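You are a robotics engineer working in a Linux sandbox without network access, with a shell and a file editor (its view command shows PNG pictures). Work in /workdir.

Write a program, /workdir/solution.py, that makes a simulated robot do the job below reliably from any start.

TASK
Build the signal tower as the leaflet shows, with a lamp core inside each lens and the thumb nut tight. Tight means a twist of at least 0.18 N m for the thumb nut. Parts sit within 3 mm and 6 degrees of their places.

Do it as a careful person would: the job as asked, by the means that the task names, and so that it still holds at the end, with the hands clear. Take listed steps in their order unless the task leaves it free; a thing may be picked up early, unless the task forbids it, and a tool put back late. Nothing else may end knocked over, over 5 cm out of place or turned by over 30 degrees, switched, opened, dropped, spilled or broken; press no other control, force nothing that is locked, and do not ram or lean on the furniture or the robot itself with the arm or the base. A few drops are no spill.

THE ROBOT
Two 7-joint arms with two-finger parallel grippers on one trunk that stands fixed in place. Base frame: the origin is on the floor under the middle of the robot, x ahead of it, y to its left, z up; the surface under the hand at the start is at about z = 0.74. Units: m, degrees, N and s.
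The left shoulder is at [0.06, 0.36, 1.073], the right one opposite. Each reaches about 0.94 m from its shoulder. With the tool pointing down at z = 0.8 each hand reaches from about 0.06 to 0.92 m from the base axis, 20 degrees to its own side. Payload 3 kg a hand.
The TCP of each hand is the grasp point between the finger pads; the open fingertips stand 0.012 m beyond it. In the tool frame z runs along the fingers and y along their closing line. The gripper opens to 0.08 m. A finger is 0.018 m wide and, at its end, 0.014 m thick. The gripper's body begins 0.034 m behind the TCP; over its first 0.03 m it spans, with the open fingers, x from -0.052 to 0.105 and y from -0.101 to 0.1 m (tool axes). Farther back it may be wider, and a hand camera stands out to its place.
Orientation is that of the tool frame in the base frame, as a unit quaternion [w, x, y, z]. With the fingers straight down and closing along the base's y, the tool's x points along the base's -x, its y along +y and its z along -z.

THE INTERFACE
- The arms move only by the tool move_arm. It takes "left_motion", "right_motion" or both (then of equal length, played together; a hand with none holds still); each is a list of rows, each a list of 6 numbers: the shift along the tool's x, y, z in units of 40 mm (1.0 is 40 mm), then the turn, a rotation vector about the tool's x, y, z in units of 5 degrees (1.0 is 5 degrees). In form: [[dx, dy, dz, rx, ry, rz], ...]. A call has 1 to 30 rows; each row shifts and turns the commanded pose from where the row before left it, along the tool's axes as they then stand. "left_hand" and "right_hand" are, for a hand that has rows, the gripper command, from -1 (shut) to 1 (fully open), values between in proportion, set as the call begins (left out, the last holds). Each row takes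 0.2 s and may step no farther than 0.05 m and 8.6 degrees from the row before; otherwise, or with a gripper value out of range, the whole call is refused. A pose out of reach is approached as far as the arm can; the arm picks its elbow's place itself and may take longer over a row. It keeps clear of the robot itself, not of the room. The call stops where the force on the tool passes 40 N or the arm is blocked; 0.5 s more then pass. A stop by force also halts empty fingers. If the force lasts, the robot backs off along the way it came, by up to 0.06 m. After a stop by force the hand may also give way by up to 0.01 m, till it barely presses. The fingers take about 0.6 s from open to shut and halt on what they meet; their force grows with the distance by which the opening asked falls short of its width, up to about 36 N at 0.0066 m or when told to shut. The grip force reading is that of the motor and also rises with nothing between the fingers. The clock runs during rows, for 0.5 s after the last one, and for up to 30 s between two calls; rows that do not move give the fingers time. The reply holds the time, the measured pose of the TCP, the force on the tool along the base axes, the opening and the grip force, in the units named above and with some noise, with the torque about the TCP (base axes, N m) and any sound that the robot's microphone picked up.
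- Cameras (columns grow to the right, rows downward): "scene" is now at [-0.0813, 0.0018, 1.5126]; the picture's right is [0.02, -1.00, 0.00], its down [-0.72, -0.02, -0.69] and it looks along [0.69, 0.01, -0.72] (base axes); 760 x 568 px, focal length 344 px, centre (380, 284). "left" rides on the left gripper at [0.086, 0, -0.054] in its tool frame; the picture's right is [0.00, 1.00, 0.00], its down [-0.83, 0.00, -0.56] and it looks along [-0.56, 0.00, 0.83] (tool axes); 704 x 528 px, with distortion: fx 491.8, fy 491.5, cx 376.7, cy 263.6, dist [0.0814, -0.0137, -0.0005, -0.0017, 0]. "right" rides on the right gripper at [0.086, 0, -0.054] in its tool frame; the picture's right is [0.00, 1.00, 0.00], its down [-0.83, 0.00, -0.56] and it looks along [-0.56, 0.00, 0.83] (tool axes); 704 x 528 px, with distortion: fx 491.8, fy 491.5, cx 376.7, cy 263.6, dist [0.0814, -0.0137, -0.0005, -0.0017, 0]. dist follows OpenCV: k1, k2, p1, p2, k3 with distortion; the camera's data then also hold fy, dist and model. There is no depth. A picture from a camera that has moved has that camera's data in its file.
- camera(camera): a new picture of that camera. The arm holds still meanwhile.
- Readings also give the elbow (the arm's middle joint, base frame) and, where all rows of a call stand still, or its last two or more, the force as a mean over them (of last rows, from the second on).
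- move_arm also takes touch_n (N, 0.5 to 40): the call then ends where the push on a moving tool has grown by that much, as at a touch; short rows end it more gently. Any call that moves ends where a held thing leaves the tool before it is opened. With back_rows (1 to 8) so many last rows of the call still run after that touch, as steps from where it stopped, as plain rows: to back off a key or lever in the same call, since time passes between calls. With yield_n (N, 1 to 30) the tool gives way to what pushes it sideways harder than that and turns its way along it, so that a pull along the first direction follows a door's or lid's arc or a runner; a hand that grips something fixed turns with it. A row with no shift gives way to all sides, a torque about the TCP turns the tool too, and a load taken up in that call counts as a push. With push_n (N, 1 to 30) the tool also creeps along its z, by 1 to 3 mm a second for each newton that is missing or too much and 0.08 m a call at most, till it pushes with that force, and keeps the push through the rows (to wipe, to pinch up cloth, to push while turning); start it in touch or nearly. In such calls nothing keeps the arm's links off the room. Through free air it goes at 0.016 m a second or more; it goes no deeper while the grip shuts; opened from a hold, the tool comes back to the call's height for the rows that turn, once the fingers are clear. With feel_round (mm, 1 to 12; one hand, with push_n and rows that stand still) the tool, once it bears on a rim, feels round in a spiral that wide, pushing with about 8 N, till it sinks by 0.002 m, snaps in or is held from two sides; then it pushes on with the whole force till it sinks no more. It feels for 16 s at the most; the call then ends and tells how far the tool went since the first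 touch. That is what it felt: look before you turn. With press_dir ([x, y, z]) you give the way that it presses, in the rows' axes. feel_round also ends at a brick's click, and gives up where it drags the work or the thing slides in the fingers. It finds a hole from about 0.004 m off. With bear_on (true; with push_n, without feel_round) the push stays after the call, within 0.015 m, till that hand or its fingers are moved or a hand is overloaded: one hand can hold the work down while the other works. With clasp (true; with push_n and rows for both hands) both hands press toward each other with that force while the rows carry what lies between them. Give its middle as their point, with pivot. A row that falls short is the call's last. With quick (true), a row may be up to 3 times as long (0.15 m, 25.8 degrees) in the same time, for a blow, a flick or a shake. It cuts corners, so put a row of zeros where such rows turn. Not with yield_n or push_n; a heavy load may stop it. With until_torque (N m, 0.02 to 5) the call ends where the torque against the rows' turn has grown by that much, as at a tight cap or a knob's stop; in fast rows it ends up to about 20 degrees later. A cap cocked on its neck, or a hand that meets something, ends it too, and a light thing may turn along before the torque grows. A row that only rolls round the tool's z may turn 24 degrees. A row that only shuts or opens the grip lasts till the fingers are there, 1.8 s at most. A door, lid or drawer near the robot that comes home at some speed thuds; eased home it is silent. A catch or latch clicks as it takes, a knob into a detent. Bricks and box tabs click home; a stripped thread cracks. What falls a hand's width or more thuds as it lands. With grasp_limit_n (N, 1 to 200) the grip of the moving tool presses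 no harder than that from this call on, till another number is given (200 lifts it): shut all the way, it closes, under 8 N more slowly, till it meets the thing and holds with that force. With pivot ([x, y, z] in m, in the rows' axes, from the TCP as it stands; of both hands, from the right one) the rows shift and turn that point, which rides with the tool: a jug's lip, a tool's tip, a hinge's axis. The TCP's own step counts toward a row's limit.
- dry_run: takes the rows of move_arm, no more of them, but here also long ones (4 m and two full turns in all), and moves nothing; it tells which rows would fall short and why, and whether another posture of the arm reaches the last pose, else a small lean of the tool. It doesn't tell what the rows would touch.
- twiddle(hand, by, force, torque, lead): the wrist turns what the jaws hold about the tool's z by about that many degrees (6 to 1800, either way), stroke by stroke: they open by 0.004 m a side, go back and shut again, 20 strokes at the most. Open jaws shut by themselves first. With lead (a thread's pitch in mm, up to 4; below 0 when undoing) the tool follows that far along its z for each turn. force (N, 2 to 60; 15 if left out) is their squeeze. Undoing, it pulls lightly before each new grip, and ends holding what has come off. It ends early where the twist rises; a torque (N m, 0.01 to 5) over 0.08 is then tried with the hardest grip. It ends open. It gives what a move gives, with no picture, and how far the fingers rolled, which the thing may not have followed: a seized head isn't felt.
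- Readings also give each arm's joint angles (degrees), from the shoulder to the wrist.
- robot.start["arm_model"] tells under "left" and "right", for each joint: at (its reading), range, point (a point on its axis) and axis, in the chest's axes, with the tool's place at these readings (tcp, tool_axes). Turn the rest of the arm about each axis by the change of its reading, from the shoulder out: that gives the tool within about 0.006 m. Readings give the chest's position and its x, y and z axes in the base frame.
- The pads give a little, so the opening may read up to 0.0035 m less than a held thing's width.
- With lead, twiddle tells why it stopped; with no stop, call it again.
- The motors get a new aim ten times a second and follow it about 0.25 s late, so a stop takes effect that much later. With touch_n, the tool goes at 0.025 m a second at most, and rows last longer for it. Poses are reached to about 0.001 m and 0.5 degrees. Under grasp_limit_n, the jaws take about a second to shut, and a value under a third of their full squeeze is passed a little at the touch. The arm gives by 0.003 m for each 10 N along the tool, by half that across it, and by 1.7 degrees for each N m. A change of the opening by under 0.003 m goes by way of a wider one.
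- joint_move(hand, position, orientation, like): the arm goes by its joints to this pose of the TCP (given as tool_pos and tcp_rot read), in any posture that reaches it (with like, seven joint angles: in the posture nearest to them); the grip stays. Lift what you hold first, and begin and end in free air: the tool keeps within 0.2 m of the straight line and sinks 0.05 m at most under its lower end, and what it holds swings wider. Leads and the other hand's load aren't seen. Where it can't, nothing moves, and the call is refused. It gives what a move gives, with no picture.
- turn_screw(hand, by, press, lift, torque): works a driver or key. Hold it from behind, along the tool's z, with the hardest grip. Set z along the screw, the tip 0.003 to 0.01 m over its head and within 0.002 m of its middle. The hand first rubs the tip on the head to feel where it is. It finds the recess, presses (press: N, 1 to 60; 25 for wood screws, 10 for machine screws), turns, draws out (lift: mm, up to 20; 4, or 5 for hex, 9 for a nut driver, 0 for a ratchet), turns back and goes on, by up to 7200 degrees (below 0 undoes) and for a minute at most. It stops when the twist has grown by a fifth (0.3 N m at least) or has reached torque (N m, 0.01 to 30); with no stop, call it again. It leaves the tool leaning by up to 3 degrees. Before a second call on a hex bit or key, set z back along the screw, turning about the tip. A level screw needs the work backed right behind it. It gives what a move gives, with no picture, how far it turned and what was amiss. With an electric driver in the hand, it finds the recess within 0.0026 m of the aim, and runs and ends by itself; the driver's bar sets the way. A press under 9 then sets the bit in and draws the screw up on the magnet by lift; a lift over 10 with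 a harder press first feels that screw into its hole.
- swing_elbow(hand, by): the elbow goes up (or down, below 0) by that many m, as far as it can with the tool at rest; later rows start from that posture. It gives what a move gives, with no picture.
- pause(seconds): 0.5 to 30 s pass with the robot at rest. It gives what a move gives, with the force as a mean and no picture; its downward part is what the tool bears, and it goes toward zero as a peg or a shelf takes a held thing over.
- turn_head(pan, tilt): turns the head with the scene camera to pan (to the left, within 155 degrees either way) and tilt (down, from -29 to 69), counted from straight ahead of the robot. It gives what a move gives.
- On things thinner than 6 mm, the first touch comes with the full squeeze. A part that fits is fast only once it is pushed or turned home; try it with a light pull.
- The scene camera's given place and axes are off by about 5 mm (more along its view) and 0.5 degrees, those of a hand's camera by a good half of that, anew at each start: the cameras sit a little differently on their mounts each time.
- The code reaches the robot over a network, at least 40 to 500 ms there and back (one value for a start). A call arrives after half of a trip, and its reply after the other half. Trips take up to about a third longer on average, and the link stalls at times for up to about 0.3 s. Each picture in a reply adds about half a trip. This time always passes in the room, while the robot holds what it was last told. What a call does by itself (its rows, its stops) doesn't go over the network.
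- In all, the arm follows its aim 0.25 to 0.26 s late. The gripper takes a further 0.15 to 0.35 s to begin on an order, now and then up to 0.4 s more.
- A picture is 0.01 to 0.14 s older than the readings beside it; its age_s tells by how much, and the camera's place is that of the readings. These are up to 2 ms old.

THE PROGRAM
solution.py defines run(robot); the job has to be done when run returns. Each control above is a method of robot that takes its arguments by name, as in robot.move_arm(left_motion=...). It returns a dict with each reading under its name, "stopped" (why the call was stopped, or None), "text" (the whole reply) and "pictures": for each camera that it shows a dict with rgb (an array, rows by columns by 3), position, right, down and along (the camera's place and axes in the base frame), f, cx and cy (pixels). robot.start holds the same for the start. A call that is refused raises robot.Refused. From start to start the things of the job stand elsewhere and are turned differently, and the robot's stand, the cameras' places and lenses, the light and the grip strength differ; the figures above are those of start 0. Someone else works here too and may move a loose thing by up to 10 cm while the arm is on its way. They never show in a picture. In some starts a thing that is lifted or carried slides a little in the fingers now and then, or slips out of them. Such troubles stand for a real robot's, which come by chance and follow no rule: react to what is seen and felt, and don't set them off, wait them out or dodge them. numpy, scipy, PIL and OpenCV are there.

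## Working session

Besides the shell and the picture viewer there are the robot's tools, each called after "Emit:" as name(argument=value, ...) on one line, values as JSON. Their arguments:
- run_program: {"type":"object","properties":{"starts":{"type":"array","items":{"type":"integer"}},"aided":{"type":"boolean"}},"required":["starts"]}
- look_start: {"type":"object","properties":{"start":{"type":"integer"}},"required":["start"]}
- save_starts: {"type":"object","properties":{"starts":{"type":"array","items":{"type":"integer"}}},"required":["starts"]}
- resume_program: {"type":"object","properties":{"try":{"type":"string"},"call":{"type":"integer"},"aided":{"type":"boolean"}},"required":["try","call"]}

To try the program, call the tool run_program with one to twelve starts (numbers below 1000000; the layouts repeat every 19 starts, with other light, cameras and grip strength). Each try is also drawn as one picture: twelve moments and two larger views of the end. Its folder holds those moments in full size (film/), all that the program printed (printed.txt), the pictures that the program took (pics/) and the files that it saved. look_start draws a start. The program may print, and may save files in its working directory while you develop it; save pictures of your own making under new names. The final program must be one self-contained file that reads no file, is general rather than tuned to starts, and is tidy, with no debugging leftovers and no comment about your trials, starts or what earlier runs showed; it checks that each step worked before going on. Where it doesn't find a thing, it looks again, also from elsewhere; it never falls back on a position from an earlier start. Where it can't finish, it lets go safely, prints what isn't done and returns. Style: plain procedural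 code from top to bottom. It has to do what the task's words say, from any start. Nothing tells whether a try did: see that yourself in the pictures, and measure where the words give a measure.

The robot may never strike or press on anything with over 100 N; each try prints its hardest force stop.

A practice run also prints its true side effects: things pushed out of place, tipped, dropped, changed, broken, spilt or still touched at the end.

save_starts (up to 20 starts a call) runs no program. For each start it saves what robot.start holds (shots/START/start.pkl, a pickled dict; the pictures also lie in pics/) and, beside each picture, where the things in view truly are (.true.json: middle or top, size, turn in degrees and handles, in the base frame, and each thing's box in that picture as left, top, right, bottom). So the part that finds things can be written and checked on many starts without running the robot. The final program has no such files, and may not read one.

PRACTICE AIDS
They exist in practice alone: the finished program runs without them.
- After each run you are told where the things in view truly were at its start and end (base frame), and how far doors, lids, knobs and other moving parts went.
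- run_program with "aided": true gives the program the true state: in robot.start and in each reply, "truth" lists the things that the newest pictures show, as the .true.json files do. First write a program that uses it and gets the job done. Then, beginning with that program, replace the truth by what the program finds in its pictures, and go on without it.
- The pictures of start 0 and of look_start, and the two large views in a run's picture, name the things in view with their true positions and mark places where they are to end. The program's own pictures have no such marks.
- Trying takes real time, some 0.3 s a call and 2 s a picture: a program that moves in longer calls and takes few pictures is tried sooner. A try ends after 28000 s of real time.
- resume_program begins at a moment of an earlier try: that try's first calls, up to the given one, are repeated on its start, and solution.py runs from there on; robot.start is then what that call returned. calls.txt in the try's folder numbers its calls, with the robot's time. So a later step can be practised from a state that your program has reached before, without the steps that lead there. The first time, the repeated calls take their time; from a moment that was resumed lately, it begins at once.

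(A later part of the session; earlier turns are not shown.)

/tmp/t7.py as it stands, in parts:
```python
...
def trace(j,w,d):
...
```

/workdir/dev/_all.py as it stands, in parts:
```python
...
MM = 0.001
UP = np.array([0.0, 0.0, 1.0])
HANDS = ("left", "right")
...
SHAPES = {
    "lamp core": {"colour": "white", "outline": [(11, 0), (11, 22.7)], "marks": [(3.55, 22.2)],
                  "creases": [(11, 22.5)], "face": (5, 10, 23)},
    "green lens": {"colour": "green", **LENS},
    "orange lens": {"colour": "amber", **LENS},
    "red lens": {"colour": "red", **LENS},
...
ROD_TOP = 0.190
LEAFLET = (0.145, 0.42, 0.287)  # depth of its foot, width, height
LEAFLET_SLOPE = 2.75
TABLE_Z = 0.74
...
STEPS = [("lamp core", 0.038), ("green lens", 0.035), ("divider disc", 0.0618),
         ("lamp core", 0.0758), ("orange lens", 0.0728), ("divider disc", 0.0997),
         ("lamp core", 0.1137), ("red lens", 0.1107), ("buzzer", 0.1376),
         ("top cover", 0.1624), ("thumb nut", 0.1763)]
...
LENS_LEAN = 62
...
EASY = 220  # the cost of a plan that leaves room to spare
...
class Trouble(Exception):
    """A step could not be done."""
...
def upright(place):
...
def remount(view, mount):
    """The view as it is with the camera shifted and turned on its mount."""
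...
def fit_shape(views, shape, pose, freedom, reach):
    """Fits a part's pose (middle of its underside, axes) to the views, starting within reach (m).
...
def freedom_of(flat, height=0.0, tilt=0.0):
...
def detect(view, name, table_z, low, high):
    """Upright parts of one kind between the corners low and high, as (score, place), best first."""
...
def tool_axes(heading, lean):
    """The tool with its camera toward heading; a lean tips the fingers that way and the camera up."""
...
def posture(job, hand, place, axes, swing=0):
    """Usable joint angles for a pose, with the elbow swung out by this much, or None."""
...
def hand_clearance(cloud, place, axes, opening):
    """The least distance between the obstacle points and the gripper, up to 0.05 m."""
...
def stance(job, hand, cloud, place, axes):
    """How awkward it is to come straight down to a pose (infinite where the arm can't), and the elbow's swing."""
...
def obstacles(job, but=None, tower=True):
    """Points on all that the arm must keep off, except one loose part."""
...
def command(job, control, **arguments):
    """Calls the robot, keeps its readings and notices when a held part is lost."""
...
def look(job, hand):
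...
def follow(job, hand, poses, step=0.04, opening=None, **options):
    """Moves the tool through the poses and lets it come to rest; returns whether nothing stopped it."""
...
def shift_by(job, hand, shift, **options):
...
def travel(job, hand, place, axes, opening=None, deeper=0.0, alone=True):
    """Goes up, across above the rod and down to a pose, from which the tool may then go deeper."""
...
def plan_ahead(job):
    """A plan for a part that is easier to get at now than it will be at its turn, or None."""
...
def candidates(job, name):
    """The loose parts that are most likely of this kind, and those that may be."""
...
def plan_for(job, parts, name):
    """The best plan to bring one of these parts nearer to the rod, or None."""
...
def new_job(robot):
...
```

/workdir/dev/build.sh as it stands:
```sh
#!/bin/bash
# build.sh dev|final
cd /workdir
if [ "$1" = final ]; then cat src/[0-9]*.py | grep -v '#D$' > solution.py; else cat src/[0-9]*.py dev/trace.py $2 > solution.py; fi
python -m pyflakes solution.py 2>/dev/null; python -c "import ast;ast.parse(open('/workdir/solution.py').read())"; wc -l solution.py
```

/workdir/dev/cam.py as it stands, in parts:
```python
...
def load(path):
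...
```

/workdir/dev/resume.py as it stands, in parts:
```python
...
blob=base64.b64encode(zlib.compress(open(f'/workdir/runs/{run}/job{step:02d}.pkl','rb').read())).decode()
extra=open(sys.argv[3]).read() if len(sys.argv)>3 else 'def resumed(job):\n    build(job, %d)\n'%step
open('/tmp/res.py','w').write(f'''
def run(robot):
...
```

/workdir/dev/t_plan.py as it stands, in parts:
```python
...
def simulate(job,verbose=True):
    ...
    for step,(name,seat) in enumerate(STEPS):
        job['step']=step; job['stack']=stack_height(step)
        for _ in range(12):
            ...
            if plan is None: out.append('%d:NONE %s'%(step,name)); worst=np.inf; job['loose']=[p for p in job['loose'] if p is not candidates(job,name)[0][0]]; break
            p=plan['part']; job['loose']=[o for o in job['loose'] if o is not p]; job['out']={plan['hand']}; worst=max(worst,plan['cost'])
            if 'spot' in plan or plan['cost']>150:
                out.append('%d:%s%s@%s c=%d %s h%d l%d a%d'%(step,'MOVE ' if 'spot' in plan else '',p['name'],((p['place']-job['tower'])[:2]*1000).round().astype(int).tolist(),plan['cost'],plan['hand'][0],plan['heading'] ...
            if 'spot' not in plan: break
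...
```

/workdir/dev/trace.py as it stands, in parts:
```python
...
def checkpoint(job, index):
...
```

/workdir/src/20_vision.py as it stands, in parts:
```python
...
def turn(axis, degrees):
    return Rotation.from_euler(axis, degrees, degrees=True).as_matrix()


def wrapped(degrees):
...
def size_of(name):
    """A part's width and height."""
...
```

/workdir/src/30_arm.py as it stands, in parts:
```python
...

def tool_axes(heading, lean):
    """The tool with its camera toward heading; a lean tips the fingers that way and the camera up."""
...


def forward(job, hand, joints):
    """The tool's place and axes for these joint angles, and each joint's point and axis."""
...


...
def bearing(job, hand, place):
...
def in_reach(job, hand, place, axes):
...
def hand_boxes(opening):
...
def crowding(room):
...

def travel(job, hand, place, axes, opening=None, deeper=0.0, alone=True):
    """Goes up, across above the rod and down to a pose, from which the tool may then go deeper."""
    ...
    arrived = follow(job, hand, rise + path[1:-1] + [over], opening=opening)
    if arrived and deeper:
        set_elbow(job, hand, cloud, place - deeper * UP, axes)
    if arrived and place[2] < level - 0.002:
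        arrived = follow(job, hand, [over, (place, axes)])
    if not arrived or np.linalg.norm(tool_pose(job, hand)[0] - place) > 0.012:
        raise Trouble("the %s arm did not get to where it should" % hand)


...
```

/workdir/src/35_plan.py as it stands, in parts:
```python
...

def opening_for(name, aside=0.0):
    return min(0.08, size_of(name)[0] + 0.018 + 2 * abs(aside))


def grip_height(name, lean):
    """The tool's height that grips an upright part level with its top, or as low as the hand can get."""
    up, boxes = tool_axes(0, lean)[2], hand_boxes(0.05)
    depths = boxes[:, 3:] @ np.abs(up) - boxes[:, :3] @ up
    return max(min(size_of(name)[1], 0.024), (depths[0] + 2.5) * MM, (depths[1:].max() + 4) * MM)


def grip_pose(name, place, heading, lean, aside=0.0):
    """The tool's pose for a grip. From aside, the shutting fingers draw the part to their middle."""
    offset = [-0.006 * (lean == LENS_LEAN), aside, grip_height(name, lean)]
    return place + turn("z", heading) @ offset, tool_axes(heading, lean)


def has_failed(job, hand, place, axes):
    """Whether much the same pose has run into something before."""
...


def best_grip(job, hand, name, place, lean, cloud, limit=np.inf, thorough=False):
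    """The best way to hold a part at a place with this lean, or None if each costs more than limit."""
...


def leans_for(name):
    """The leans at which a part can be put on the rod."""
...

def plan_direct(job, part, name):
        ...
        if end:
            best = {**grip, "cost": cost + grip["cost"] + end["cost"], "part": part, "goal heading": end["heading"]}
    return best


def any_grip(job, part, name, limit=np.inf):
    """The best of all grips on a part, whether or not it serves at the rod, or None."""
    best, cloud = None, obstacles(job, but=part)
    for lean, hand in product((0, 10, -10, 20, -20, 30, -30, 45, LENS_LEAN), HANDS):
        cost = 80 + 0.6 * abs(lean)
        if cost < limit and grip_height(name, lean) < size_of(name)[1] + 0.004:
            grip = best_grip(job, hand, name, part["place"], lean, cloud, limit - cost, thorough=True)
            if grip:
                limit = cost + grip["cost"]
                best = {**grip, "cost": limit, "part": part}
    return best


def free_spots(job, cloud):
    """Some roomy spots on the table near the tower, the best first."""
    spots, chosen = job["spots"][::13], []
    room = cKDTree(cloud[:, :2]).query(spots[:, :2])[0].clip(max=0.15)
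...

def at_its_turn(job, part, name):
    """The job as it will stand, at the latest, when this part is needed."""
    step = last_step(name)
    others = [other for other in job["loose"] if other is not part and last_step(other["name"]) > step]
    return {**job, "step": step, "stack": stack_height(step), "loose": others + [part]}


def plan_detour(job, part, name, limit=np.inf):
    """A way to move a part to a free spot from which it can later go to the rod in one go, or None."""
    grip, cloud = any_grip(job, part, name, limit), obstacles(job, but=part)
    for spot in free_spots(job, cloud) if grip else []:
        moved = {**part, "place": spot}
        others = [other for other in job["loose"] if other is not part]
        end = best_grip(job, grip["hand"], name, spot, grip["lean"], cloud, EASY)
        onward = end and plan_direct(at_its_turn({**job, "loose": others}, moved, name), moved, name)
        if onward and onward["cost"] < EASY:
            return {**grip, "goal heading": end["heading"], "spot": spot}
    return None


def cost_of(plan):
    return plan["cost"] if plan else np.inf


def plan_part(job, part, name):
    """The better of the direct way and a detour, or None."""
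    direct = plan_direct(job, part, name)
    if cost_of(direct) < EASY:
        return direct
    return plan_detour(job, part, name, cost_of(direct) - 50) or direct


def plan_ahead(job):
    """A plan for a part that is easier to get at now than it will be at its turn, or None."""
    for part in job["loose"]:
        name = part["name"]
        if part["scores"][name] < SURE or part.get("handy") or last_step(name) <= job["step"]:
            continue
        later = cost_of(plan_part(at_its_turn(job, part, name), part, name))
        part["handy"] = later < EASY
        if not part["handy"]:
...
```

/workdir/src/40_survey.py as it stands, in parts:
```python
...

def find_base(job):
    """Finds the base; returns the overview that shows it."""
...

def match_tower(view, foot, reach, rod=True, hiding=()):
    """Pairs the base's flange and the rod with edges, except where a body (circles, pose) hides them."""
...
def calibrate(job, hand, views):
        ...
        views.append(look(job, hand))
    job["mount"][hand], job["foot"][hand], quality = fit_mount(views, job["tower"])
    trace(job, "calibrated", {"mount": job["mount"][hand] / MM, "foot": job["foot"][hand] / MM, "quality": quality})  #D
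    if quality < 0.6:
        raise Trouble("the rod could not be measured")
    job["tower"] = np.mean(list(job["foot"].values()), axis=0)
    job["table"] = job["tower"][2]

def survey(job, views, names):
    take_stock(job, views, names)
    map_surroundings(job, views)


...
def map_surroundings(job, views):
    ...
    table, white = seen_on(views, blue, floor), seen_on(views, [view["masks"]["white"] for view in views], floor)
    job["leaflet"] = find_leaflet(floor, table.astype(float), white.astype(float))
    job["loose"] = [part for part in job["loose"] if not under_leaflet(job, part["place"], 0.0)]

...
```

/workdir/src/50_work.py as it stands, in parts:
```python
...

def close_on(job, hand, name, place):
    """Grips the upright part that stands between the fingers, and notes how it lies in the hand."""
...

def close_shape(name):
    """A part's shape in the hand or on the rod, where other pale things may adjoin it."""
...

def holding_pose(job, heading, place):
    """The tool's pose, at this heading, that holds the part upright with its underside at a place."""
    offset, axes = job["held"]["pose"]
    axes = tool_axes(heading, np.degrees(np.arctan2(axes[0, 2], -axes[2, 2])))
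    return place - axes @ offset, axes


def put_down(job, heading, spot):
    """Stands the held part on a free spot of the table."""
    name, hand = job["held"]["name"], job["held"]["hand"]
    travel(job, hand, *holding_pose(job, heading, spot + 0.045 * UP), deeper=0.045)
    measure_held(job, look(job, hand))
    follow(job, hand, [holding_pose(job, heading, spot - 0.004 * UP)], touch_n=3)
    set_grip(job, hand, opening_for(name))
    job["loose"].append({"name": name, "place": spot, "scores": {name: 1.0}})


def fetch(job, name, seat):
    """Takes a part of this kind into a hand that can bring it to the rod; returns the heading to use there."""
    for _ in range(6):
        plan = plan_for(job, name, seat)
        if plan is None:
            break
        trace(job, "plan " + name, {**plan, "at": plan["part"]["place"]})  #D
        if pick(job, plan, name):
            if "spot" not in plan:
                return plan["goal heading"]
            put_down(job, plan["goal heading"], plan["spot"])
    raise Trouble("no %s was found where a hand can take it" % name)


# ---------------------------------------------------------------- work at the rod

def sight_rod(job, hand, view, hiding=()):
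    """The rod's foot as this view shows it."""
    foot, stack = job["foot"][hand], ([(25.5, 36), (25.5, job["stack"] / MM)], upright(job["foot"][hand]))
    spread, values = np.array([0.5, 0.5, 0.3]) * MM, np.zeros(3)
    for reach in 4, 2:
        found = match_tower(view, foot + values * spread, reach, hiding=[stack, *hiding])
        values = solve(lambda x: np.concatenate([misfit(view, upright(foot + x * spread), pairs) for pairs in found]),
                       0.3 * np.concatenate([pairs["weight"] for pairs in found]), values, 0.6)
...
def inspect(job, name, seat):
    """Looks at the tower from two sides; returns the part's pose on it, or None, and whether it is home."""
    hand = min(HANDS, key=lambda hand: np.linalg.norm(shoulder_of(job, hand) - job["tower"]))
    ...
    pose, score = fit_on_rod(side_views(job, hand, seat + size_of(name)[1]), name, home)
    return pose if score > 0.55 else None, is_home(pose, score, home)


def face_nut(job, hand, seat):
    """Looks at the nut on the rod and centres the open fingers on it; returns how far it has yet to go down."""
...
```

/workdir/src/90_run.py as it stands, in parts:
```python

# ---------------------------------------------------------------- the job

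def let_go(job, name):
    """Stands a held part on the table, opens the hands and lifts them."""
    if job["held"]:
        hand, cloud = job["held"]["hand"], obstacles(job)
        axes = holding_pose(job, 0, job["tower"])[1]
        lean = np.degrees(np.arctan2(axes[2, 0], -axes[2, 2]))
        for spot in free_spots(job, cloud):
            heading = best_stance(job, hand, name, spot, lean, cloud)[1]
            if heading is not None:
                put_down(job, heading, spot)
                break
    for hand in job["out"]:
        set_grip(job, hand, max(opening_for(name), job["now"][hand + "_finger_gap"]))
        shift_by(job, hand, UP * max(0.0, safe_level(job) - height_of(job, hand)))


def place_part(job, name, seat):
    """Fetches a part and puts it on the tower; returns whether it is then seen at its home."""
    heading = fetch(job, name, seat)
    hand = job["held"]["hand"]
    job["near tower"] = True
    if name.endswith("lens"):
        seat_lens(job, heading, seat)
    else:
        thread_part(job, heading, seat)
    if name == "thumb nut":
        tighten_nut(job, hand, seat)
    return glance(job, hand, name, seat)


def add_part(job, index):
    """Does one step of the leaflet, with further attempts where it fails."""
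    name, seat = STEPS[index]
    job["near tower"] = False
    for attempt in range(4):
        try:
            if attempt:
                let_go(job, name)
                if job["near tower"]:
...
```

```bash
cd /workdir; cat /tmp/p3.txt; grep -h "leant" runs/*/printed.txt | cut -c1-520 | head -5; grep -ho "STOP [^\[]*" runs/*/printed.txt | sed 's/[0-9.]\+/N/g' | sort | uniq -c | sort -rn | head -20; python3 - <<'E'
import json
for t in json.load(open('/workdir/shots/5/pics/000_scene.true.json'))['things']: print(str({k:v for k,v in t.items() if k!='box'})[:200])
E
```

```text
13 worst 172  73s 2:divider disc@[91, 36] c=171 l h180 l15 a0 | 6:lamp core@[-63, -34] c=153 l h30 l45 a0
14 worst 152  27s 7:red lens@[-9, -318] c=152 r h280 l62 a0 | 10:MOVE thumb nut@[-19, 81] c=118 l h95 l-30 a0
15 worst 245  73s 0:MOVE lamp core@[90, -5] c=244 r h195 l-10 a25
18 worst 160  35s 1:MOVE green lens@[68, -86] c=88 r h175 l0 a0 | 6:lamp core@[98, 342] c=159 l h80 l45 a0
   297.3 move l n=3 p=[801.3, 57.7, 772.0] hd=170 ln=-15.5 gap=67.8 F=[0.8, -0.8, -0.3] T=-0.04 q=[47, 71, -37, 66, 46, 41, -6] {'touch_n': 5} STOP stopped in row 3 (left hand): the arm was blocked (hand on something outside); the commanded pose is now the m ['the left wrist leant on something, up to 21 N', 'stops so far: 1']
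   298.1 move l n=1 p=[801.3, 57.7, 772.2] hd=170 ln=-15.5 gap=67.8 F=[-0.1, -0.7, 0.6] T=0.03 q=[47, 71, -37, 66, 46, 41, -6] {'grasp_limit_n': 20.0, 'left_hand': 0.695}  ['the left wrist leant on something, up to 6 N', 'stops so far: 1']
   300.1 move l n=7 p=[801.2, 58.6, 979.8] hd=170 ln=-15.5 gap=67.8 F=[-0.3, -0.4, -0.3] T=0.0 q=[51, 53, -45, 70, 37, 56, -4]   ['the left wrist leant on something, up to 5 N', 'stops so far: 1']
   335.6 move l n=3 p=[801.0, 58.0, 772.2] hd=170 ln=-15.5 gap=67.5 F=[-1.2, 0.0, -0.1] T=-0.04 q=[46, 72, -37, 65, 46, 41, -6] {'touch_n': 5}  ['the left wrist leant on something, up to 20 N', 'stops so far: 1']
   336.5 move l n=2 p=[802.3, 56.6, 772.2] hd=170 ln=-15.7 gap=67.5 F=[0.6, 0.1, -0.6] T=0.01 q=[46, 72, -37, 65, 45, 41, -6]  STOP stopped in row 2 (left hand): the arm was blocked (hand on something outside); the commanded pose is now the m ['the left wrist leant on something, up to 34 N', 'stops so far: 2']
    212 STOP stopped in row N (right hand): the torque grew by the amount asked; the commanded pose is now the measured one 
    110 STOP stopped in row N (left hand): the torque grew by the amount asked; the commanded pose is now the measured one 
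     43 STOP stopped in row N (left hand): the force on the tool changed by as much as was asked; the commanded pose now li 
     30 STOP the twist at the wrist rose to the torque asked for 
     28 STOP stopped in row N (right hand): the force on the tool changed by as much as was asked; the commanded pose now l 
      4 STOP stopped in row N (right hand): the force on the tool changed by as much as was asked; the commanded pose now l
      4 STOP stopped in row N (left hand): the arm was blocked (hand on something outside); the commanded pose is now the m 
      2 STOP it turns too hard, or the strokes slip, at about N N m 
      1 STOP stopped in row N (left hand): the force on the tool changed by as much as was asked; the commanded pose now li
{'name': 'lamp core', 'centre': [0.611, -0.039, 0.752], 'size': [0.022, 0.022, 0.023], 'yaw': -33.0, 'tilt': 0, 'foot_top_z': [0.74, 0.763]}
{'name': 'green lens', 'centre': [0.69, -0.055, 0.755], 'size': [0.05, 0.05, 0.03], 'yaw': -58.0, 'tilt': 0, 'foot_top_z': [0.74, 0.77]}
{'name': 'divider disc', 'centre': [0.524, -0.178, 0.747], 'size': [0.051, 0.051, 0.014], 'yaw': 27.0, 'tilt': 0, 'foot_top_z': [0.74, 0.754]}
{'name': 'lamp core', 'centre': [0.729, 0.046, 0.752], 'size': [0.022, 0.022, 0.023], 'yaw': -65.0, 'tilt': 0, 'foot_top_z': [0.74, 0.763]}
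{'name': 'orange lens', 'centre': [0.521, 0.232, 0.755], 'size': [0.05, 0.05, 0.03], 'yaw': -13.0, 'tilt': 0, 'foot_top_z': [0.74, 0.77]}
{'name': 'divider disc', 'centre': [0.522, 0.065, 0.747], 'size': [0.051, 0.051, 0.014], 'yaw': 61.0, 'tilt': 0, 'foot_top_z': [0.74, 0.754]}
{'name': 'lamp core', 'centre': [0.709, 0.184, 0.752], 'size': [0.022, 0.022, 0.023], 'yaw': -116.0, 'tilt': 0, 'foot_top_z': [0.74, 0.763]}
{'name': 'red lens', 'centre': [0.611, -0.262, 0.755], 'size': [0.05, 0.05, 0.03], 'yaw': -39.0, 'tilt': 0, 'foot_top_z': [0.74, 0.77]}
{'name': 'buzzer', 'centre': [0.638, -0.146, 0.752], 'size': [0.05, 0.05, 0.025], 'yaw': -88.0, 'tilt': 0, 'foot_top_z': [0.74, 0.765]}
{'name': 'top cover', 'centre': [0.874, 0.285, 0.747], 'size': [0.05, 0.05, 0.014], 'yaw': -106.0, 'tilt': 0, 'foot_top_z': [0.74, 0.754]}
{'name': 'thumb nut', 'centre': [0.68, 0.117, 0.748], 'size': [0.026, 0.026, 0.016], 'yaw': 69.0, 'tilt': 0, 'foot_top_z': [0.74, 0.756]}
{'name': 'black lead', 'centre': [0.571, 0.444, 0.743], 'corners': [[0.506, 0.469, 0.742], [0.502, 0.422, 0.742], [0.66, 0.417, 0.747], [0.66, 0.471, 0.747]], 'top_z': 0.747}
{'name': 'black plug', 'centre': [0.683, 0.417, 0.747], 'size': [0.015, 0.015, 0.05], 'yaw': -90.0, 'tilt': 90, 'foot_top_z': [0.74, 0.755]}
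```

```bash
cd /workdir; cat > /tmp/x.py <<'E'

def run(robot):
    job = new_job(robot); job["tower"] = np.array([0.648, 0.0246, 0.7396]); T = job["tower"]; hand = "left"
    axes = tool_axes(180, -45)
    travel(job, hand, T + [0.205, 0.26, 0.27], axes, opening=0.0)
    follow(job, hand, [(T + [0.205, 0.26, 0.18], axes)], touch_n=6)
    look(job, hand)
    follow(job, hand, [(T + [0.205, 0.205, 0.18], axes)], touch_n=12)
    command(job, "pause", seconds=0.5)
    robot.camera(camera="scene")
    shift_by(job, hand, np.array([0, 0.03, 0]))
    print(" " * 2100)
E
dev/build.sh dev /tmp/x.py; python3 - <<'E'
exec(open('/workdir/dev/lib.py').read())
job=pickle.load(open('/tmp/job_5.pkl','rb')); T=job['tower']; c=obstacles(job)
for y in (0.26,0.235):
  p=T+[0.205,y,0.18]; a=tool_axes(180,-45); print(hand_clearance(c,p,a,0.0),stance(job,'left',c,p,a))
E
```

```text
1397 solution.py
0.025384681952091398 (inf, 0)
0.010741604992219028 (inf, 0)
```

```bash
cd /workdir; python3 - <<'E'
exec(open('/workdir/dev/lib.py').read())
job=pickle.load(open('/tmp/job_5.pkl','rb')); T=job['tower']; c=obstacles(job)
for h,l in ((180,-45),(180,-30),(0,62),(0,45),(340,50),(200,-45)):
 for z in (0.14,0.18):
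  p=T+[0.150+z/2.75,0.24,z]; a=tool_axes(h,l); print(h,l,z,round(hand_clearance(c,p,a,0.0),3),stance(job,'left',c,p,a),posture(job,'left',p,a),posture(job,'left',p+[0,0,0.1],a))
E
```

```text
180 -45 0.14 0.003 (inf, 0) None None
180 -45 0.18 0.003 (inf, 0) None None
180 -30 0.14 0.003 (np.float64(44.49463709753924), 0) [  6.4474  46.7045   0.      88.2198 -11.9918  15.54    17.1483] [ 6.9263 37.0197  0.     89.2427 -8.2856 24.1008 13.5475]
180 -30 0.18 0.003 (np.float64(36.371075428237695), 0) [ 6.6291 44.925   0.     84.9864 -9.2804 20.443  14.4328] [ 7.0187 37.0402  0.     82.8227 -6.9025 30.4864 12.0342]
0 62 0.14 0.006 (inf, 0) None None
0 62 0.18 0.006 (inf, 0) None None
0 45 0.14 0.003 (inf, 0) None None
0 45 0.18 0.003 (inf, 0) None None
340 50 0.14 0.012 (inf, 0) None None
340 50 0.18 0.012 (inf, 0) None None
200 -45 0.14 -0.008 (np.float64(58.869502279367424), 0) [  5.6973  47.1991   0.      85.4058 -73.8389  18.6073  91.786 ] [  6.5328  36.9824   0.      89.8083 -59.3576  21.5234  76.9474]
200 -45 0.18 -0.008 (np.float64(45.89571954481277), 0) [  6.0146  45.2138   0.      84.0672 -64.9068  19.9843  82.5428] [  7.0135  36.0356   0.      86.4047 -51.4293  24.3104  68.6886]
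```

```bash
cd /workdir; cat > /tmp/x.py <<'E'

def run(robot):
    job = new_job(robot); job["tower"] = np.array([0.648, 0.0246, 0.7396]); T = job["tower"]; hand = "left"
    axes = tool_axes(180, -30); x = 0.146 + 0.16 / 2.75 - 0.005
    travel(job, hand, T + [x - 0.05, 0.24, 0.25], axes, opening=0.0)
    follow(job, hand, [(T + [x - 0.04, 0.24, 0.16], axes)])
    follow(job, hand, [(T + [x, 0.24, 0.16], axes)], touch_n=6)
    look(job, hand)
    follow(job, hand, [(T + [x, 0.205, 0.16], axes)], touch_n=12)
    command(job, "pause", seconds=0.5)
    look(job, hand)
    shift_by(job, hand, np.array([0, 0.02, 0]))
    shift_by(job, hand, np.array([-0.05, 0.0, 0.05]))
    print(" " * 1100)
E
dev/build.sh dev /tmp/x.py
```

```text
1399 solution.py
```

Emit:
run_program(starts=[5])

```text
start 5: the program ran to its end; ended at 13 s after 9 calls; force stops 0; side effects: none; picture: runs/015_start5/film.png
truly, at the start (base frame, m): lamp core middle [0.611, -0.039, 0.752], turned -33.0 degrees; green lens middle [0.69, -0.055, 0.755], turned -58.0 degrees; divider disc middle [0.524, -0.178, 0.747], turned 27.0 degrees; lamp core middle [0.729, 0.046, 0.752], turned -65.0 degrees; orange lens middle [0.521, 0.232, 0.755], turned -13.0 degrees; divider disc middle [0.522, 0.065, 0.747], turned 61.0 degrees; lamp core middle [0.709, 0.184, 0.752], turned -116.0 degrees; red lens middle [0.611, -0.262, 0.755], turned -39.0 degrees; buzzer middle [0.638, -0.146, 0.752], turned -88.0 degrees; top cover middle [0.874, 0.285, 0.747], turned -106.0 degrees; thumb nut middle [0.68, 0.117, 0.748], turned 69.0 degrees; black lead middle [0.571, 0.444, 0.743]; black plug middle [0.683, 0.417, 0.747], turned -90.0 degrees
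truly, at the end (base frame, m): lamp core middle [0.611, -0.039, 0.752], turned -33.0 degrees; green lens middle [0.69, -0.055, 0.755], turned -58.0 degrees; divider disc middle [0.524, -0.178, 0.747], turned 27.0 degrees; lamp core middle [0.729, 0.046, 0.752], turned -65.0 degrees; orange lens middle [0.521, 0.232, 0.755], turned -13.0 degrees; divider disc middle [0.522, 0.065, 0.747], turned 61.0 degrees; lamp core middle [0.709, 0.184, 0.752], turned -116.0 degrees; red lens middle [0.611, -0.262, 0.755], turned -39.0 degrees; buzzer middle [0.638, -0.146, 0.752], turned -88.0 degrees; top cover middle [0.874, 0.285, 0.747], turned -106.0 degrees; thumb nut middle [0.68, 0.117, 0.748], turned 69.0 degrees; leaflet middle [0.869, 0.007, 0.883], turned -90.0 degrees; black plug middle [0.683, 0.417, 0.747], turned -90.0 degrees; black plug middle [0.683, 0.471, 0.747], turned -90.0 degrees; white plug middle [0.683, 0.525, 0.747], turned -90.0 degrees; black lead middle [0.571, 0.444, 0.743]
     3.0 move l n=11 p=[797.3, 263.5, 989.4] hd=-180 ln=-29.9 gap=0.0 F=[0.5, 1.0, 0.1] T=-0.01 q=[6, 28, 1, 103, -13, 20, 18] {'left_hand': -1.0}  
     4.4 move l n=4 p=[806.7, 265.0, 900.3] hd=180 ln=-30.0 gap=0.0 F=[0.2, -0.1, -0.2] T=0.03 q=[6, 38, 0, 101, -14, 12, 19]   
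     6.9 move l n=3 p=[847.3, 265.2, 899.5] hd=-180 ln=-29.9 gap=0.0 F=[0.2, 0.8, 0.7] T=0.01 q=[6, 44, 0, 89, -13, 17, 18] {'touch_n': 6}  
     9.3 move l n=2 p=[846.8, 230.1, 899.8] hd=180 ln=-29.9 gap=0.0 F=[0.7, 0.5, 0.2] T=0.03 q=[9, 45, 0, 88, -13, 18, 20] {'touch_n': 12}  
    10.4 paus l n=0 p=[846.8, 230.1, 899.8] hd=180 ln=-29.9 gap=0.0 F=[0.7, 0.0, -1.1] T=-0.01 q=[9, 45, 0, 88, -13, 18, 20] {'seconds': 0.5}  
    11.7 move l n=2 p=[846.6, 249.3, 900.2] hd=180 ln=-29.9 gap=0.0 F=[-0.3, -0.2, -0.4] T=0.0 q=[7, 44, 1, 89, -13, 17, 19]   
    12.9 move l n=3 p=[795.5, 248.3, 948.7] hd=180 ln=-30.0 gap=0.0 F=[0.0, 0.0, 1.3] T=0.02 q=[8, 32, 0, 103, -14, 16, 20]
```

```bash
cd /workdir; python3 - <<'E'
import re
def sub(path,a,b,count=1):
    s=open(path).read(); assert a in s,(path,a); open(path,'w').write(s.replace(a,b,count))
def between(path,a,b,new):
    s=open(path).read(); i=s.index(a); j=s.index(b,i) if b else len(s); open(path,'w').write(s[:i]+new+s[j:])
sub('src/20_vision.py','''    return Rotation.from_euler(axis, degrees, degrees=True).as_matrix()
''','''    cos, sin = np.cos(np.radians(degrees)), np.sin(np.radians(degrees))
    return np.array({"x": [[1, 0, 0], [0, cos, -sin], [0, sin, cos]], "y": [[cos, 0, sin], [0, 1, 0], [-sin, 0, cos]],
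                     "z": [[cos, -sin, 0], [sin, cos, 0], [0, 0, 1]]}[axis])
''')
between('src/30_arm.py','def tool_axes','def forward','''def tool_axes(heading, lean, roll=0):
    """The tool with its camera toward heading. A lean tips the fingers that way, a roll tips them sideways."""
    return turn("z", heading) @ turn("y", -lean) @ turn("x", roll + 180)


''')
between('src/35_plan.py','def opening_for','def has_failed','''def opening_for(name, aside=0.0):
    return min(0.08, size_of(name)[0] + 0.018 + 2 * abs(aside))


def grip_height(name, lean, roll=0):
    """The tool's height that grips an upright part level with its top, or as low as the hand can get."""
    up, boxes = tool_axes(0, lean, abs(roll))[2], hand_boxes(opening_for(name))
    depths = boxes[:, 3:] @ np.abs(up) - boxes[:, :3] @ up
    return max(min(size_of(name)[1], 0.024), (depths[0] + 2.5) * MM, (depths[1:].max() + 4) * MM)


def grip_pose(name, place, heading, lean, aside=0.0, roll=0):
    """The tool's pose for a grip. From aside, the shutting fingers draw the part to their middle."""
    offset = [-0.006 * (lean == LENS_LEAN), aside - 0.009 * np.sin(np.radians(roll)), grip_height(name, lean, roll)]
    return place + turn("z", heading) @ offset, tool_axes(heading, lean, roll)


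''')
between('src/35_plan.py','def best_grip','def leans_for','''def best_grip(job, hand, name, place, lean, cloud, limit=np.inf, styles=((0.0, 0),)):
    """The best way to hold a part at a place with this lean, or None if each costs more than limit.

    Each style says how far aside of the part the tool is and by how much it is rolled."""
    options, near = [], around(cloud, place + 0.05 * UP, 0.19)
    easiest = bearing(job, hand, place) + (lean <= 20) * (135 if hand == "left" else 225)
    for heading, (aside, roll) in product(range(0, 360, 10), styles):
        cost = 0.1 * abs(wrapped(heading - easiest)) + 25 * (aside != 0) + 70 * (roll != 0)
        pose = grip_pose(name, place, heading, lean, aside, roll)
        if cost < limit and in_reach(job, hand, *pose) and not has_failed(job, hand, *pose):
            room = hand_clearance(near, *pose, opening_for(name, aside))
            if room > 0.004:
                options.append((cost + crowding(room), heading, aside, roll))
    best = None
    for cost, heading, aside, roll in sorted(options):
        if cost < limit:
            cost += stance(job, hand, cloud, *grip_pose(name, place, heading, lean, aside, roll))[0]
        if cost < limit:
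            best = {"cost": cost, "hand": hand, "heading": heading, "lean": lean, "aside": aside, "roll": roll}
            limit = cost
    return best


''')
sub('src/35_plan.py','''"part": part, "goal heading": end["heading"]}
''','''"part": part, "name": name,
                    "goal heading": end["heading"]}
''')
between('src/35_plan.py','def any_grip','def free_spots','''def any_grip(job, part, name, limit=np.inf):
    """The best of all grips on a part, whether or not it serves at the rod, or None."""
    best, cloud, (width, height) = None, obstacles(job, but=part), size_of(name)
    spare = (0.08 - width) / 2 - 0.004
    for lean, hand in product((0, 10, -10, 20, -20, 30, -30, 45, LENS_LEAN), HANDS):
        cost = 80 + 0.6 * abs(lean)
        styles = [(aside, roll) for aside, roll in ((0.0, 0), (spare, 0), (-spare, 0), (0.0, 24), (0.0, -24))
                  if grip_height(name, lean, roll) < height + 0.005 and (width < 0.03 or not roll)]
        grip = best_grip(job, hand, name, part["place"], lean, cloud, limit - cost, styles)
        if grip:
            limit = cost + grip["cost"]
            best = {**grip, "cost": limit, "part": part, "name": name}
    return best


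''')
between('src/35_plan.py','def at_its_turn','def cost_of','''def at_its_turn(job, part, name):
    """The job as it will stand, at the latest, when this part is needed."""
    step = last_step(name)
    others = [other for other in job["loose"] if other is not part and last_step(other["name"]) > step]
    return {**job, "step": step, "stack": stack_height(step), "loose": others + [part], "leaflet": job["leaflet home"]}


def plan_detour(job, part, name, limit=np.inf):
    """A way to move a part to a free spot from which it can later go to the rod in one go, or None."""
    grip = any_grip(job, part, name, limit)
    cloud = obstacles({**job, "leaflet": job["leaflet"] + job["leaflet home"]}, but=part)
    for spot in free_spots(job, cloud) if grip else []:
        moved = {**part, "place": spot}
        others = [other for other in job["loose"] if other is not part]
        end = best_grip(job, grip["hand"], name, spot, grip["lean"], cloud, EASY, [(0.0, grip["roll"] / 2)])
        onward = end and plan_direct(at_its_turn({**job, "loose": others}, moved, name), moved, name)
        if onward and onward["cost"] < EASY:
            return {**grip, "goal heading": end["heading"], "spot": spot}
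    return None


def leaflet_push(job, shift):
    """The hand, and its first and last pose, to slide the leaflet to its left by shift; None if no hand can."""
    (place, axes), side, height = job["leaflet"][0], -np.sign(shift), 0.16
    touch = place + axes @ [height / LEAFLET_SLOPE - 0.005, side * (LEAFLET[1] / 2 + 0.0135), height]
    poses = [(touch + along * axes[:, 1], axes @ tool_axes(180, -30)) for along in (0.018 * side, shift)]
    cloud = obstacles({**job, "leaflet": []})
    for hand in HANDS[::int(side)]:
        if all(hand_clearance(cloud, *pose, 0.0) > 0.01 and stance(job, hand, cloud, *pose)[0] < EASY for pose in poses):
            return hand, *poses
    return None


def plan_clearing(job, part, name, limit):
    """A plan to slide the leaflet away from a part that it hems in, or None."""
    for (place, axes), (home, _) in zip(job["leaflet"], job["leaflet home"]):
        along = (part["place"] - home) @ axes[:, 1]
        shift = -0.1 * np.sign(along) - (place - home) @ axes[:, 1]
        slid = {**job, "leaflet": [(place + shift * axes[:, 1], axes)]}
        blocked = under_leaflet(slid, job["surroundings"], -0.012).any() or any(
            under_leaflet(slid, other["place"], size_of(other["name"])[0] / 2 + 0.004) for other in job["loose"])
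        if abs(along) > 0.12 and abs(shift) > 0.02 and not blocked and leaflet_push(job, shift) and leaflet_push(slid, -shift):
            grip = any_grip(slid, part, name, limit - 120)
            return grip and {**grip, "cost": grip["cost"] + 120, "slide": shift}
    return None


''')
between('src/35_plan.py','def plan_part','def plan_ahead','''def plan_part(job, part, name):
    """The best of the direct way, a detour and making room first, or None."""
    plan = plan_direct(job, part, name)
    if cost_of(plan) > EASY:
        plan = plan_detour(job, part, name, cost_of(plan) - 50) or plan
    if cost_of(plan) > EASY:
        plan = plan_clearing(job, part, name, cost_of(plan)) or plan
    return plan


''')
sub('src/40_survey.py','''    job["leaflet"] = find_leaflet(floor, table.astype(float), white.astype(float))
''','''    job["leaflet"] = find_leaflet(floor, table.astype(float), white.astype(float)) or job["leaflet"]
    job["leaflet home"] = job["leaflet home"] or job["leaflet"]
''')
s=open('dev/t_plan.py').read()
s=s.replace("            p=plan['part'];","""            if 'slide' in plan:
                (pl,ax),=job['leaflet']; job['leaflet']=[(pl+plan['slide']*ax[:,1],ax)]; out.append('%d:SLIDE %.2f c=%d'%(step,plan['slide'],plan['cost'])); continue
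            p=plan['part'];""").replace("a%d'%(","a%d r%d'%(").replace("plan['aside']*1000))","plan['aside']*1000,plan['roll']))").replace("job['step']=step;","job['leaflet']=job['leaflet home']; job['step']=step;").replace("        w,out,t","        job['leaflet home']=job['leaflet']\n        w,out,t")
open('dev/t_plan.py','w').write(s)
E
(timeout 570 python3 dev/t_plan.py 5 6 3 > /tmp/p1.txt 2>&1 &) ; (timeout 570 python3 dev/t_plan.py 11 4 12 15 > /tmp/p2.txt 2>&1 &); sleep 5; cat /tmp/p1.txt /tmp/p2.txt
```

```text
(no output)
```

```bash
cd /workdir; python3 - <<'E'
def sub(path,a,b,count=1):
    s=open(path).read(); assert a in s,(path,a); open(path,'w').write(s.replace(a,b,count))
def between(path,a,b,new):
    s=open(path).read(); i=s.index(a); j=s.index(b,i) if b else len(s); open(path,'w').write(s[:i]+new+s[j:])
A='src/30_arm.py'
sub(A,'''def forward(''','''def lean_of(axes):
    return np.degrees(np.arcsin(axes[2, 0]))


def forward(''')
sub(A,'''def travel(job, hand, place, axes, opening=None, deeper=0.0, alone=True):''','''def travel(job, hand, place, axes, opening=None, deeper=0.0, alone=True, gently=False):''')
sub(A,'''    if arrived and deeper:
''','''    if arrived and place[2] - deeper < job["table"] + ROD_TOP:
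''')
sub(A,'''        arrived = follow(job, hand, [over, (place, axes)])
''','''        arrived = follow(job, hand, [over, (place, axes)], **({"touch_n": 8} if gently else {}))
''')
S='src/40_survey.py'
sub(S,'''def survey(job, views, names):
    take_stock(job, views, names)
    map_surroundings(job, views)
''','''def survey(job, views):
    take_stock(job, views, sorted(dict(STEPS[job["step"]:])))
    map_surroundings(job, views)


def look_around(job, attempt=0):
    survey(job, [view for _, view in overview(job, attempt)])
''')
W='src/50_work.py'
between(W,'def close_on','def close_shape','''def close_on(job, hand, name, place, roll=0):
    """Grips the upright part that stands between the fingers, and notes how it lies in the hand.

    Rolled fingers may or may not tip the part their way, so it is taken to be tipped by half as much."""
    gap = set_grip(job, hand, 0)
    if not -0.004 < gap - size_of(name)[0] < (0.007 if roll else 0.002):
        raise Trouble("the %s is not properly between the fingers" % name)
    at, axes = tool_pose(job, hand)
    pose = axes.T @ (place - at) * [1, 0, 1], tool_axes(0, lean_of(axes), roll / 2).T
    job["held"] = {"name": name, "hand": hand, "pose": pose}


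def last_look(job, hand, part, name):
    """How far a loose part is from where it was noted; None if it proves to be the other kind of disc."""
    view, discs = look(job, hand), ["divider disc", "top cover"]
    fits = {kind: fit_shape([view], SHAPES[kind], upright(part["place"]), freedom_of(0.005, 0.0007), 0.007)
            for kind in (discs if name in discs else [name])}
    kind = max(fits, key=lambda kind: fits[kind][1])
    (seen, _), score = fits[kind]
    trace(job, "last look", {"moved": (seen - part["place"]) / MM, "scores": [round(f[1], 2) for f in fits.values()]})  #D
    if score < 0.6:
        raise Trouble("the %s is no longer where it was" % name)
    if kind != name:
        part.update(name=kind, scores={kind: score})
        return None
    return (seen - part["place"] + reading_offset(job, hand, view)) * [1, 1, 0]


def pick(job, plan):
    """Takes a last look at a loose part and grips it. Returns False if it is not of the kind planned for."""
    hand, part, name = plan["hand"], plan["part"], plan["name"]
    place, axes = grip_pose(name, part["place"], plan["heading"], plan["lean"], plan["aside"], plan["roll"])
    job["failed"].append((hand, place, axes))
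    travel(job, hand, place + 0.045 * UP, axes, opening_for(name, plan["aside"]), 0.045, gently=plan["cost"] > 150)
    shift = last_look(job, hand, part, name)
    if shift is not None:
        settle(job, hand, place + shift + 0.04 * UP, axes, 0.003, 1)
        if not follow(job, hand, [(place + shift + 0.002 * UP, axes)], touch_n=5) or "leant" in job["now"]["text"]:
            raise Trouble("the arm met something beside the %s" % name)
        settle(job, hand, place + shift, axes, 0.5 * MM if name == "thumb nut" else 1.2 * MM, 3)
        close_on(job, hand, name, part["place"] + shift, plan["roll"])
        job["loose"] = [other for other in job["loose"] if other is not part]
    job["failed"].pop()
    return shift is not None


''')
between(W,'def holding_pose','# ---------------------------------------------------------------- work at the rod','''def holding_pose(job, heading, place):
    """The tool's pose, at this heading, that holds the part upright with its underside at a place."""
    offset, held = job["held"]["pose"]
    axes = tool_axes(heading, lean_of(held.T), np.degrees(np.arctan2(-held[1, 2], -held[2, 2])))
    return place - axes @ offset, axes


def put_down(job, heading, spot):
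    """Stands the held part on a free spot of the table."""
    name, hand = job["held"]["name"], job["held"]["hand"]
    travel(job, hand, *holding_pose(job, heading, spot + 0.03 * UP), deeper=0.03)
    follow(job, hand, [holding_pose(job, heading, spot - 0.003 * UP)], touch_n=3)
    set_grip(job, hand, opening_for(name))
    shift_by(job, hand, 0.045 * UP)
    job["loose"].append({"name": name, "place": spot, "scores": {name: 1.0}})


def slide_leaflet(job, shift):
    """Pushes the leaflet along the table by its edge and looks where it has got to."""
    push = leaflet_push(job, shift)
    if push is None:
        raise Trouble("no hand can slide the leaflet")
    hand, first, last = push
    place, axes = job["leaflet"][0]
    travel(job, hand, *first, opening=0.0, gently=True)
    follow(job, hand, [last], touch_n=8)
    job["leaflet"] = [(place + shift * axes[:, 1], axes)]
    shift_by(job, hand, -0.015 * np.sign(shift) * axes[:, 1])
    look_around(job)


def leaflet_offset(job):
    """How far the leaflet has to slide to its left to be back in its place."""
    return sum((home - place) @ axes[:, 1] for (place, axes), (home, _) in zip(job["leaflet"], job["leaflet home"]))


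def restore_leaflet(job):
    for _ in range(3):
        if abs(leaflet_offset(job)) > 0.02:
            slide_leaflet(job, leaflet_offset(job))


def fetch(job, name):
    """Takes a part of this kind into a hand that can bring it to the rod; returns the heading to use there."""
    for _ in range(12):
        sure, doubtful = candidates(job, name)
        plan = plan_ahead(job) or plan_for(job, sure, name) or plan_for(job, doubtful, name)
        if plan is None:
            break
        trace(job, "plan " + name, {**plan, "at": plan["part"]["place"]})  #D
        if "slide" in plan:
            slide_leaflet(job, plan["slide"])
        elif pick(job, plan):
            if "spot" not in plan:
                return plan["goal heading"]
            put_down(job, plan["goal heading"], plan["spot"])
    raise Trouble("no %s was found where a hand can take it" % name)


''')
sub(W,'''def face_nut(''','''def hand_for_tower(job, name, seat, lean):
    """The hand and the heading that best get at a part on the tower."""
    cloud = obstacles(job, tower=False)
    grip = min((best_grip(job, hand, name, job["tower"] + seat * UP, lean, cloud) for hand in HANDS), key=cost_of)
    if grip is None:
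        raise Trouble("no hand can get at the %s" % name)
    return grip["hand"], grip["heading"]


def retake_lens(job, name, seat):
    """Grips a lens that lies amiss on the tower; returns the heading."""
    hand, heading = hand_for_tower(job, name, seat, LENS_LEAN)
    home, back = job["foot"][hand] + seat * UP, -0.005 * turn("z", heading)[:, 0]
    travel(job, hand, *grip_pose(name, home + back + 0.035 * UP, heading, LENS_LEAN), 0.08, 0.035, gently=True)
    view = look(job, hand)
    place = fit_on_rod([view], name, home)[0][0] + reading_offset(job, hand, view)
    path = [grip_pose(name, place + shift, heading, LENS_LEAN) for shift in (back + 0.02 * UP, back, 0.0)]
    follow(job, hand, path, touch_n=5)
    close_on(job, hand, name, place)
    return heading


def face_nut(''')
open('src/90_run.py','w').write('''

# ---------------------------------------------------------------- the job

def let_go(job):
    """Stands a held part on the table, opens the hands and lifts them."""
    if job["held"]:
        name, hand, cloud = job["held"]["name"], job["held"]["hand"], obstacles(job)
        lean = lean_of(job["held"]["pose"][1].T)
        for spot in free_spots(job, cloud):
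            grip = best_grip(job, hand, name, spot, lean, cloud, EASY)
            if grip:
                put_down(job, grip["heading"], spot)
                break
        else:
            shift_by(job, hand, UP * (job["table"] - height_of(job, hand)), touch_n=3)
    for hand in job["out"]:
        gap = job["now"][hand + "_finger_gap"]
        if job["now"][hand + "_grasp_force"] > 4:
            set_grip(job, hand, gap + 0.018)
        shift_by(job, hand, UP * max(0.0, safe_level(job) - height_of(job, hand)))


def place_part(job, name, seat, heading):
    """Puts the held part on the tower; returns whether it is then seen at its home."""
    hand = job["held"]["hand"]
    job["begun"] = True
    if name.endswith("lens"):
        seat_lens(job, heading, seat)
    else:
        thread_part(job, heading, seat)
    if name == "thumb nut":
        tighten_nut(job, hand, seat)
    return glance(job, hand, name, seat)


def try_again(job, name, seat, attempt):
    """Finds out what has become of a part and goes on from there; returns whether it is then at its home."""
    let_go(job)
    on_tower, home = inspect(job, name, seat) if job["begun"] else (False, False)
    if on_tower and name == "thumb nut":
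        hand, heading = hand_for_tower(job, name, seat, 0)
        travel(job, hand, job["foot"][hand] + (ROD_TOP + 0.02) * UP, tool_axes(heading, 0), opening_for(name))
        tighten_nut(job, hand, seat)
        return glance(job, hand, name, seat)
    if on_tower and (home or not name.endswith("lens")):
        return home
    if on_tower:
        return place_part(job, name, seat, retake_lens(job, name, seat))
    job["begun"] = False
    look_around(job, attempt)
    return place_part(job, name, seat, fetch(job, name))


def add_part(job, name, seat):
    """Does one step of the leaflet, with further attempts where it fails."""
    job["begun"] = False
    for attempt in range(6):
        try:
            if try_again(job, name, seat, attempt - 1) if attempt else place_part(job, name, seat, fetch(job, name)):
                return
        except (Trouble, job["robot"].Refused) as trouble:
            print("Step %d, %s: %s" % (job["step"] + 1, name, trouble))
    raise Trouble("the %s could not be put in place" % name)


def get_ready(job):
    """Finds the base, measures the cameras against it and surveys the table."""
    for attempt in range(3):
        try:
            views = overview(job, attempt)
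            find_base(job, [view for _, view in views])
            for hand in HANDS:
                calibrate(job, hand, [view for owner, view in views if owner == hand])
            survey(job, [remount(view, job["mount"][hand]) for hand, view in views])
            return
        except (Trouble, job["robot"].Refused) as trouble:
            print("Getting ready:", trouble)
    raise Trouble("the base could not be measured")


def build(job):
    for name, seat in STEPS[job["step"]:]:
        checkpoint(job, job["step"])  #D
        add_part(job, name, seat)
        job["step"] += 1
        job["stack"] = stack_height(job["step"])
        if job["step"] < len(STEPS):
            attempt_to(job, restore_leaflet)


def clear_hands(job):
    for hand in job["out"].copy():
        park(job, hand)


def attempt_to(job, action):
    """Does something, and reports it if that fails."""
    try:
        action(job)
    except (Trouble, job["robot"].Refused) as trouble:
        print("Not done:", trouble)


def new_job(robot):
    return {"robot": robot, "now": robot.start, "arm_model": robot.start["arm_model"],
            "chest": np.array(robot.start["chest position"]), "mount": {hand: np.zeros(6) for hand in HANDS},
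            "foot": {}, "table": TABLE_Z, "tower": None, "step": 0, "stack": stack_height(0), "loose": [],
            "surroundings": np.zeros((0, 3)), "leaflet": [], "leaflet home": [], "failed": [], "out": set(),
            "held": None}


def finish(job):
    for action in build, let_go, restore_leaflet, clear_hands:
        attempt_to(job, action)


def run(robot):
    job = new_job(robot)
    attempt_to(job, get_ready)
    if job["loose"]:
        finish(job)
    left = [name for name, _ in STEPS[job["step"]:]]
    print("Still to be fitted: " + ", ".join(left) if left else "The signal tower is built and its nut is tight.")
    print(" " * 2100)  #D
''')
between(S,'def find_base','def match_tower','''def find_base(job, views):
    sightings = [("base", score, place) for view in views
                 for score, place in detect(view, "base", job["table"], (0.4, -0.5), (0.95, 0.6)) if score > 0.7]
    if not sightings:
        raise Trouble("the base was not found")
    place = max(cluster(sightings, 0.02), key=lambda group: sum(group[1]["base"]))[0]
    job["tower"] = np.append(place[:2], job["table"])


''')
sub(S,'''    job["mount"][hand], job["foot"][hand], quality = fit_mount(views, job["tower"])
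    trace(job, "calibrated", {"mount": job["mount"][hand] / MM, "foot": job["foot"][hand] / MM, "quality": quality})  #D
    if quality < 0.6:
        raise Trouble("the rod could not be measured")
''','''    mount, foot, quality = fit_mount(views, job["tower"])
    trace(job, "calibrated", {"mount": mount / MM, "foot": foot / MM, "quality": quality})  #D
    if quality < 0.6:
        raise Trouble("the rod could not be measured")
    job["mount"][hand], job["foot"][hand] = mount, foot
''')
sub(W,'''"""Looks at the tower from two sides; returns the part's pose on it, or None, and whether it is home."""''','''"""Looks at the tower from two sides; returns whether the part is on it and whether it is at its home."""''')
sub(W,'''    return pose if score > 0.55 else None, is_home(pose, score, home)''','''    return score > 0.55, is_home(pose, score, home)''')
sub('dev/resume.py','build(job, %d)\\n\'%step','finish(job); print(" "*2100)\\n\'')
E
dev/build.sh dev; cat /tmp/p1.txt /tmp/p2.txt; grep -h "grasp_force\|finger_gap" runs/011_start7/calls.txt | head -3; head -c 1500 runs/011_start7/calls.txt
```

```text
1530 solution.py
5 worst 212  105s 1:green lens@[42, -81] c=173 r h90 l62 a0 r0 | 6:MOVE lamp core@[82, 21] c=211 l h170 l0 a0 r24 | 9:SLIDE -0.10 c=314 | 9:top cover@[228, 260] c=182 l h150 l-15 a0 r0
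11 worst 319  42s 0:MOVE lamp core@[97, -10] c=319 l h180 l0 a0 r-24 | 1:MOVE green lens@[83, 69] c=152 l h190 l0 a-11 r0
4 worst 230  104s 6:MOVE lamp core@[87, -49] c=229 r h310 l0 a0 r24
1 2.1 s move_arm
2 2.2 s camera
3 4.0 s move_arm
4 4.1 s camera
5 6.3 s move_arm
6 6.4 s camera
7 8.9 s move_arm
8 9.0 s camera
9 12.7 s move_arm
10 15.6 s move_arm
11 16.8 s move_arm
12 16.9 s camera
13 20.7 s move_arm
14 21.9 s move_arm
15 22.0 s camera
16 28.8 s move_arm
17 30.4 s move_arm
18 31.8 s move_arm
19 31.9 s camera
20 37.1 s move_arm
21 41.1 s move_arm
22 42.4 s move_arm
23 42.5 s camera
24 46.2 s move_arm
25 47.5 s move_arm
26 47.6 s camera
27 54.4 s move_arm
28 56.0 s move_arm
29 57.2 s move_arm
30 57.3 s camera
31 77.8 s move_arm
32 80.8 s move_arm
33 82.9 s move_arm
34 83.0 s camera
35 84.2 s move_arm
36 86.6 s move_arm
37 88.8 s move_arm
38 91.9 s move_arm
39 92.0 s camera
40 93.4 s move_arm
41 94.5 s move_arm
42 95.5 s move_arm
43 98.5 s move_arm
44 99.9 s move_arm
45 100.9 s move_arm
46 101.0 s camera
47 106.3 s move_arm
48 108.3 s move_arm
49 108.4 s camera
50 109.6 s move_arm
51 112.0 s move_arm
52 114.2 s move_arm
53 120.9 s move_arm
54 122.8 s move_arm
55 122.9 s camera
56 124.2 s move_arm
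57 131.1 s move_arm
58 131.2 s camera
59 132.4 s move_arm
60 133.4 s move_arm
61 134.4 s move_arm
62 135.7 s move_arm
63 136.9 s move_arm
64 137.9 s move_arm
65 139.0 s move_arm
66 139.1 s camera
67 147.7 s move_arm
68 148.5 s move_arm
69 150.5 s move_arm
70 150.7 s camera
71 151.9 s move_arm
72 154.3 s move_arm
73 155.3 s move_arm
74 157.3 s move_arm
75 161.5 s move_arm
76 161.6 s camera
77 162.9 s move_arm
78 164.0 s move_arm
79 165.0 s move_arm
80 166.0 s move_arm
```

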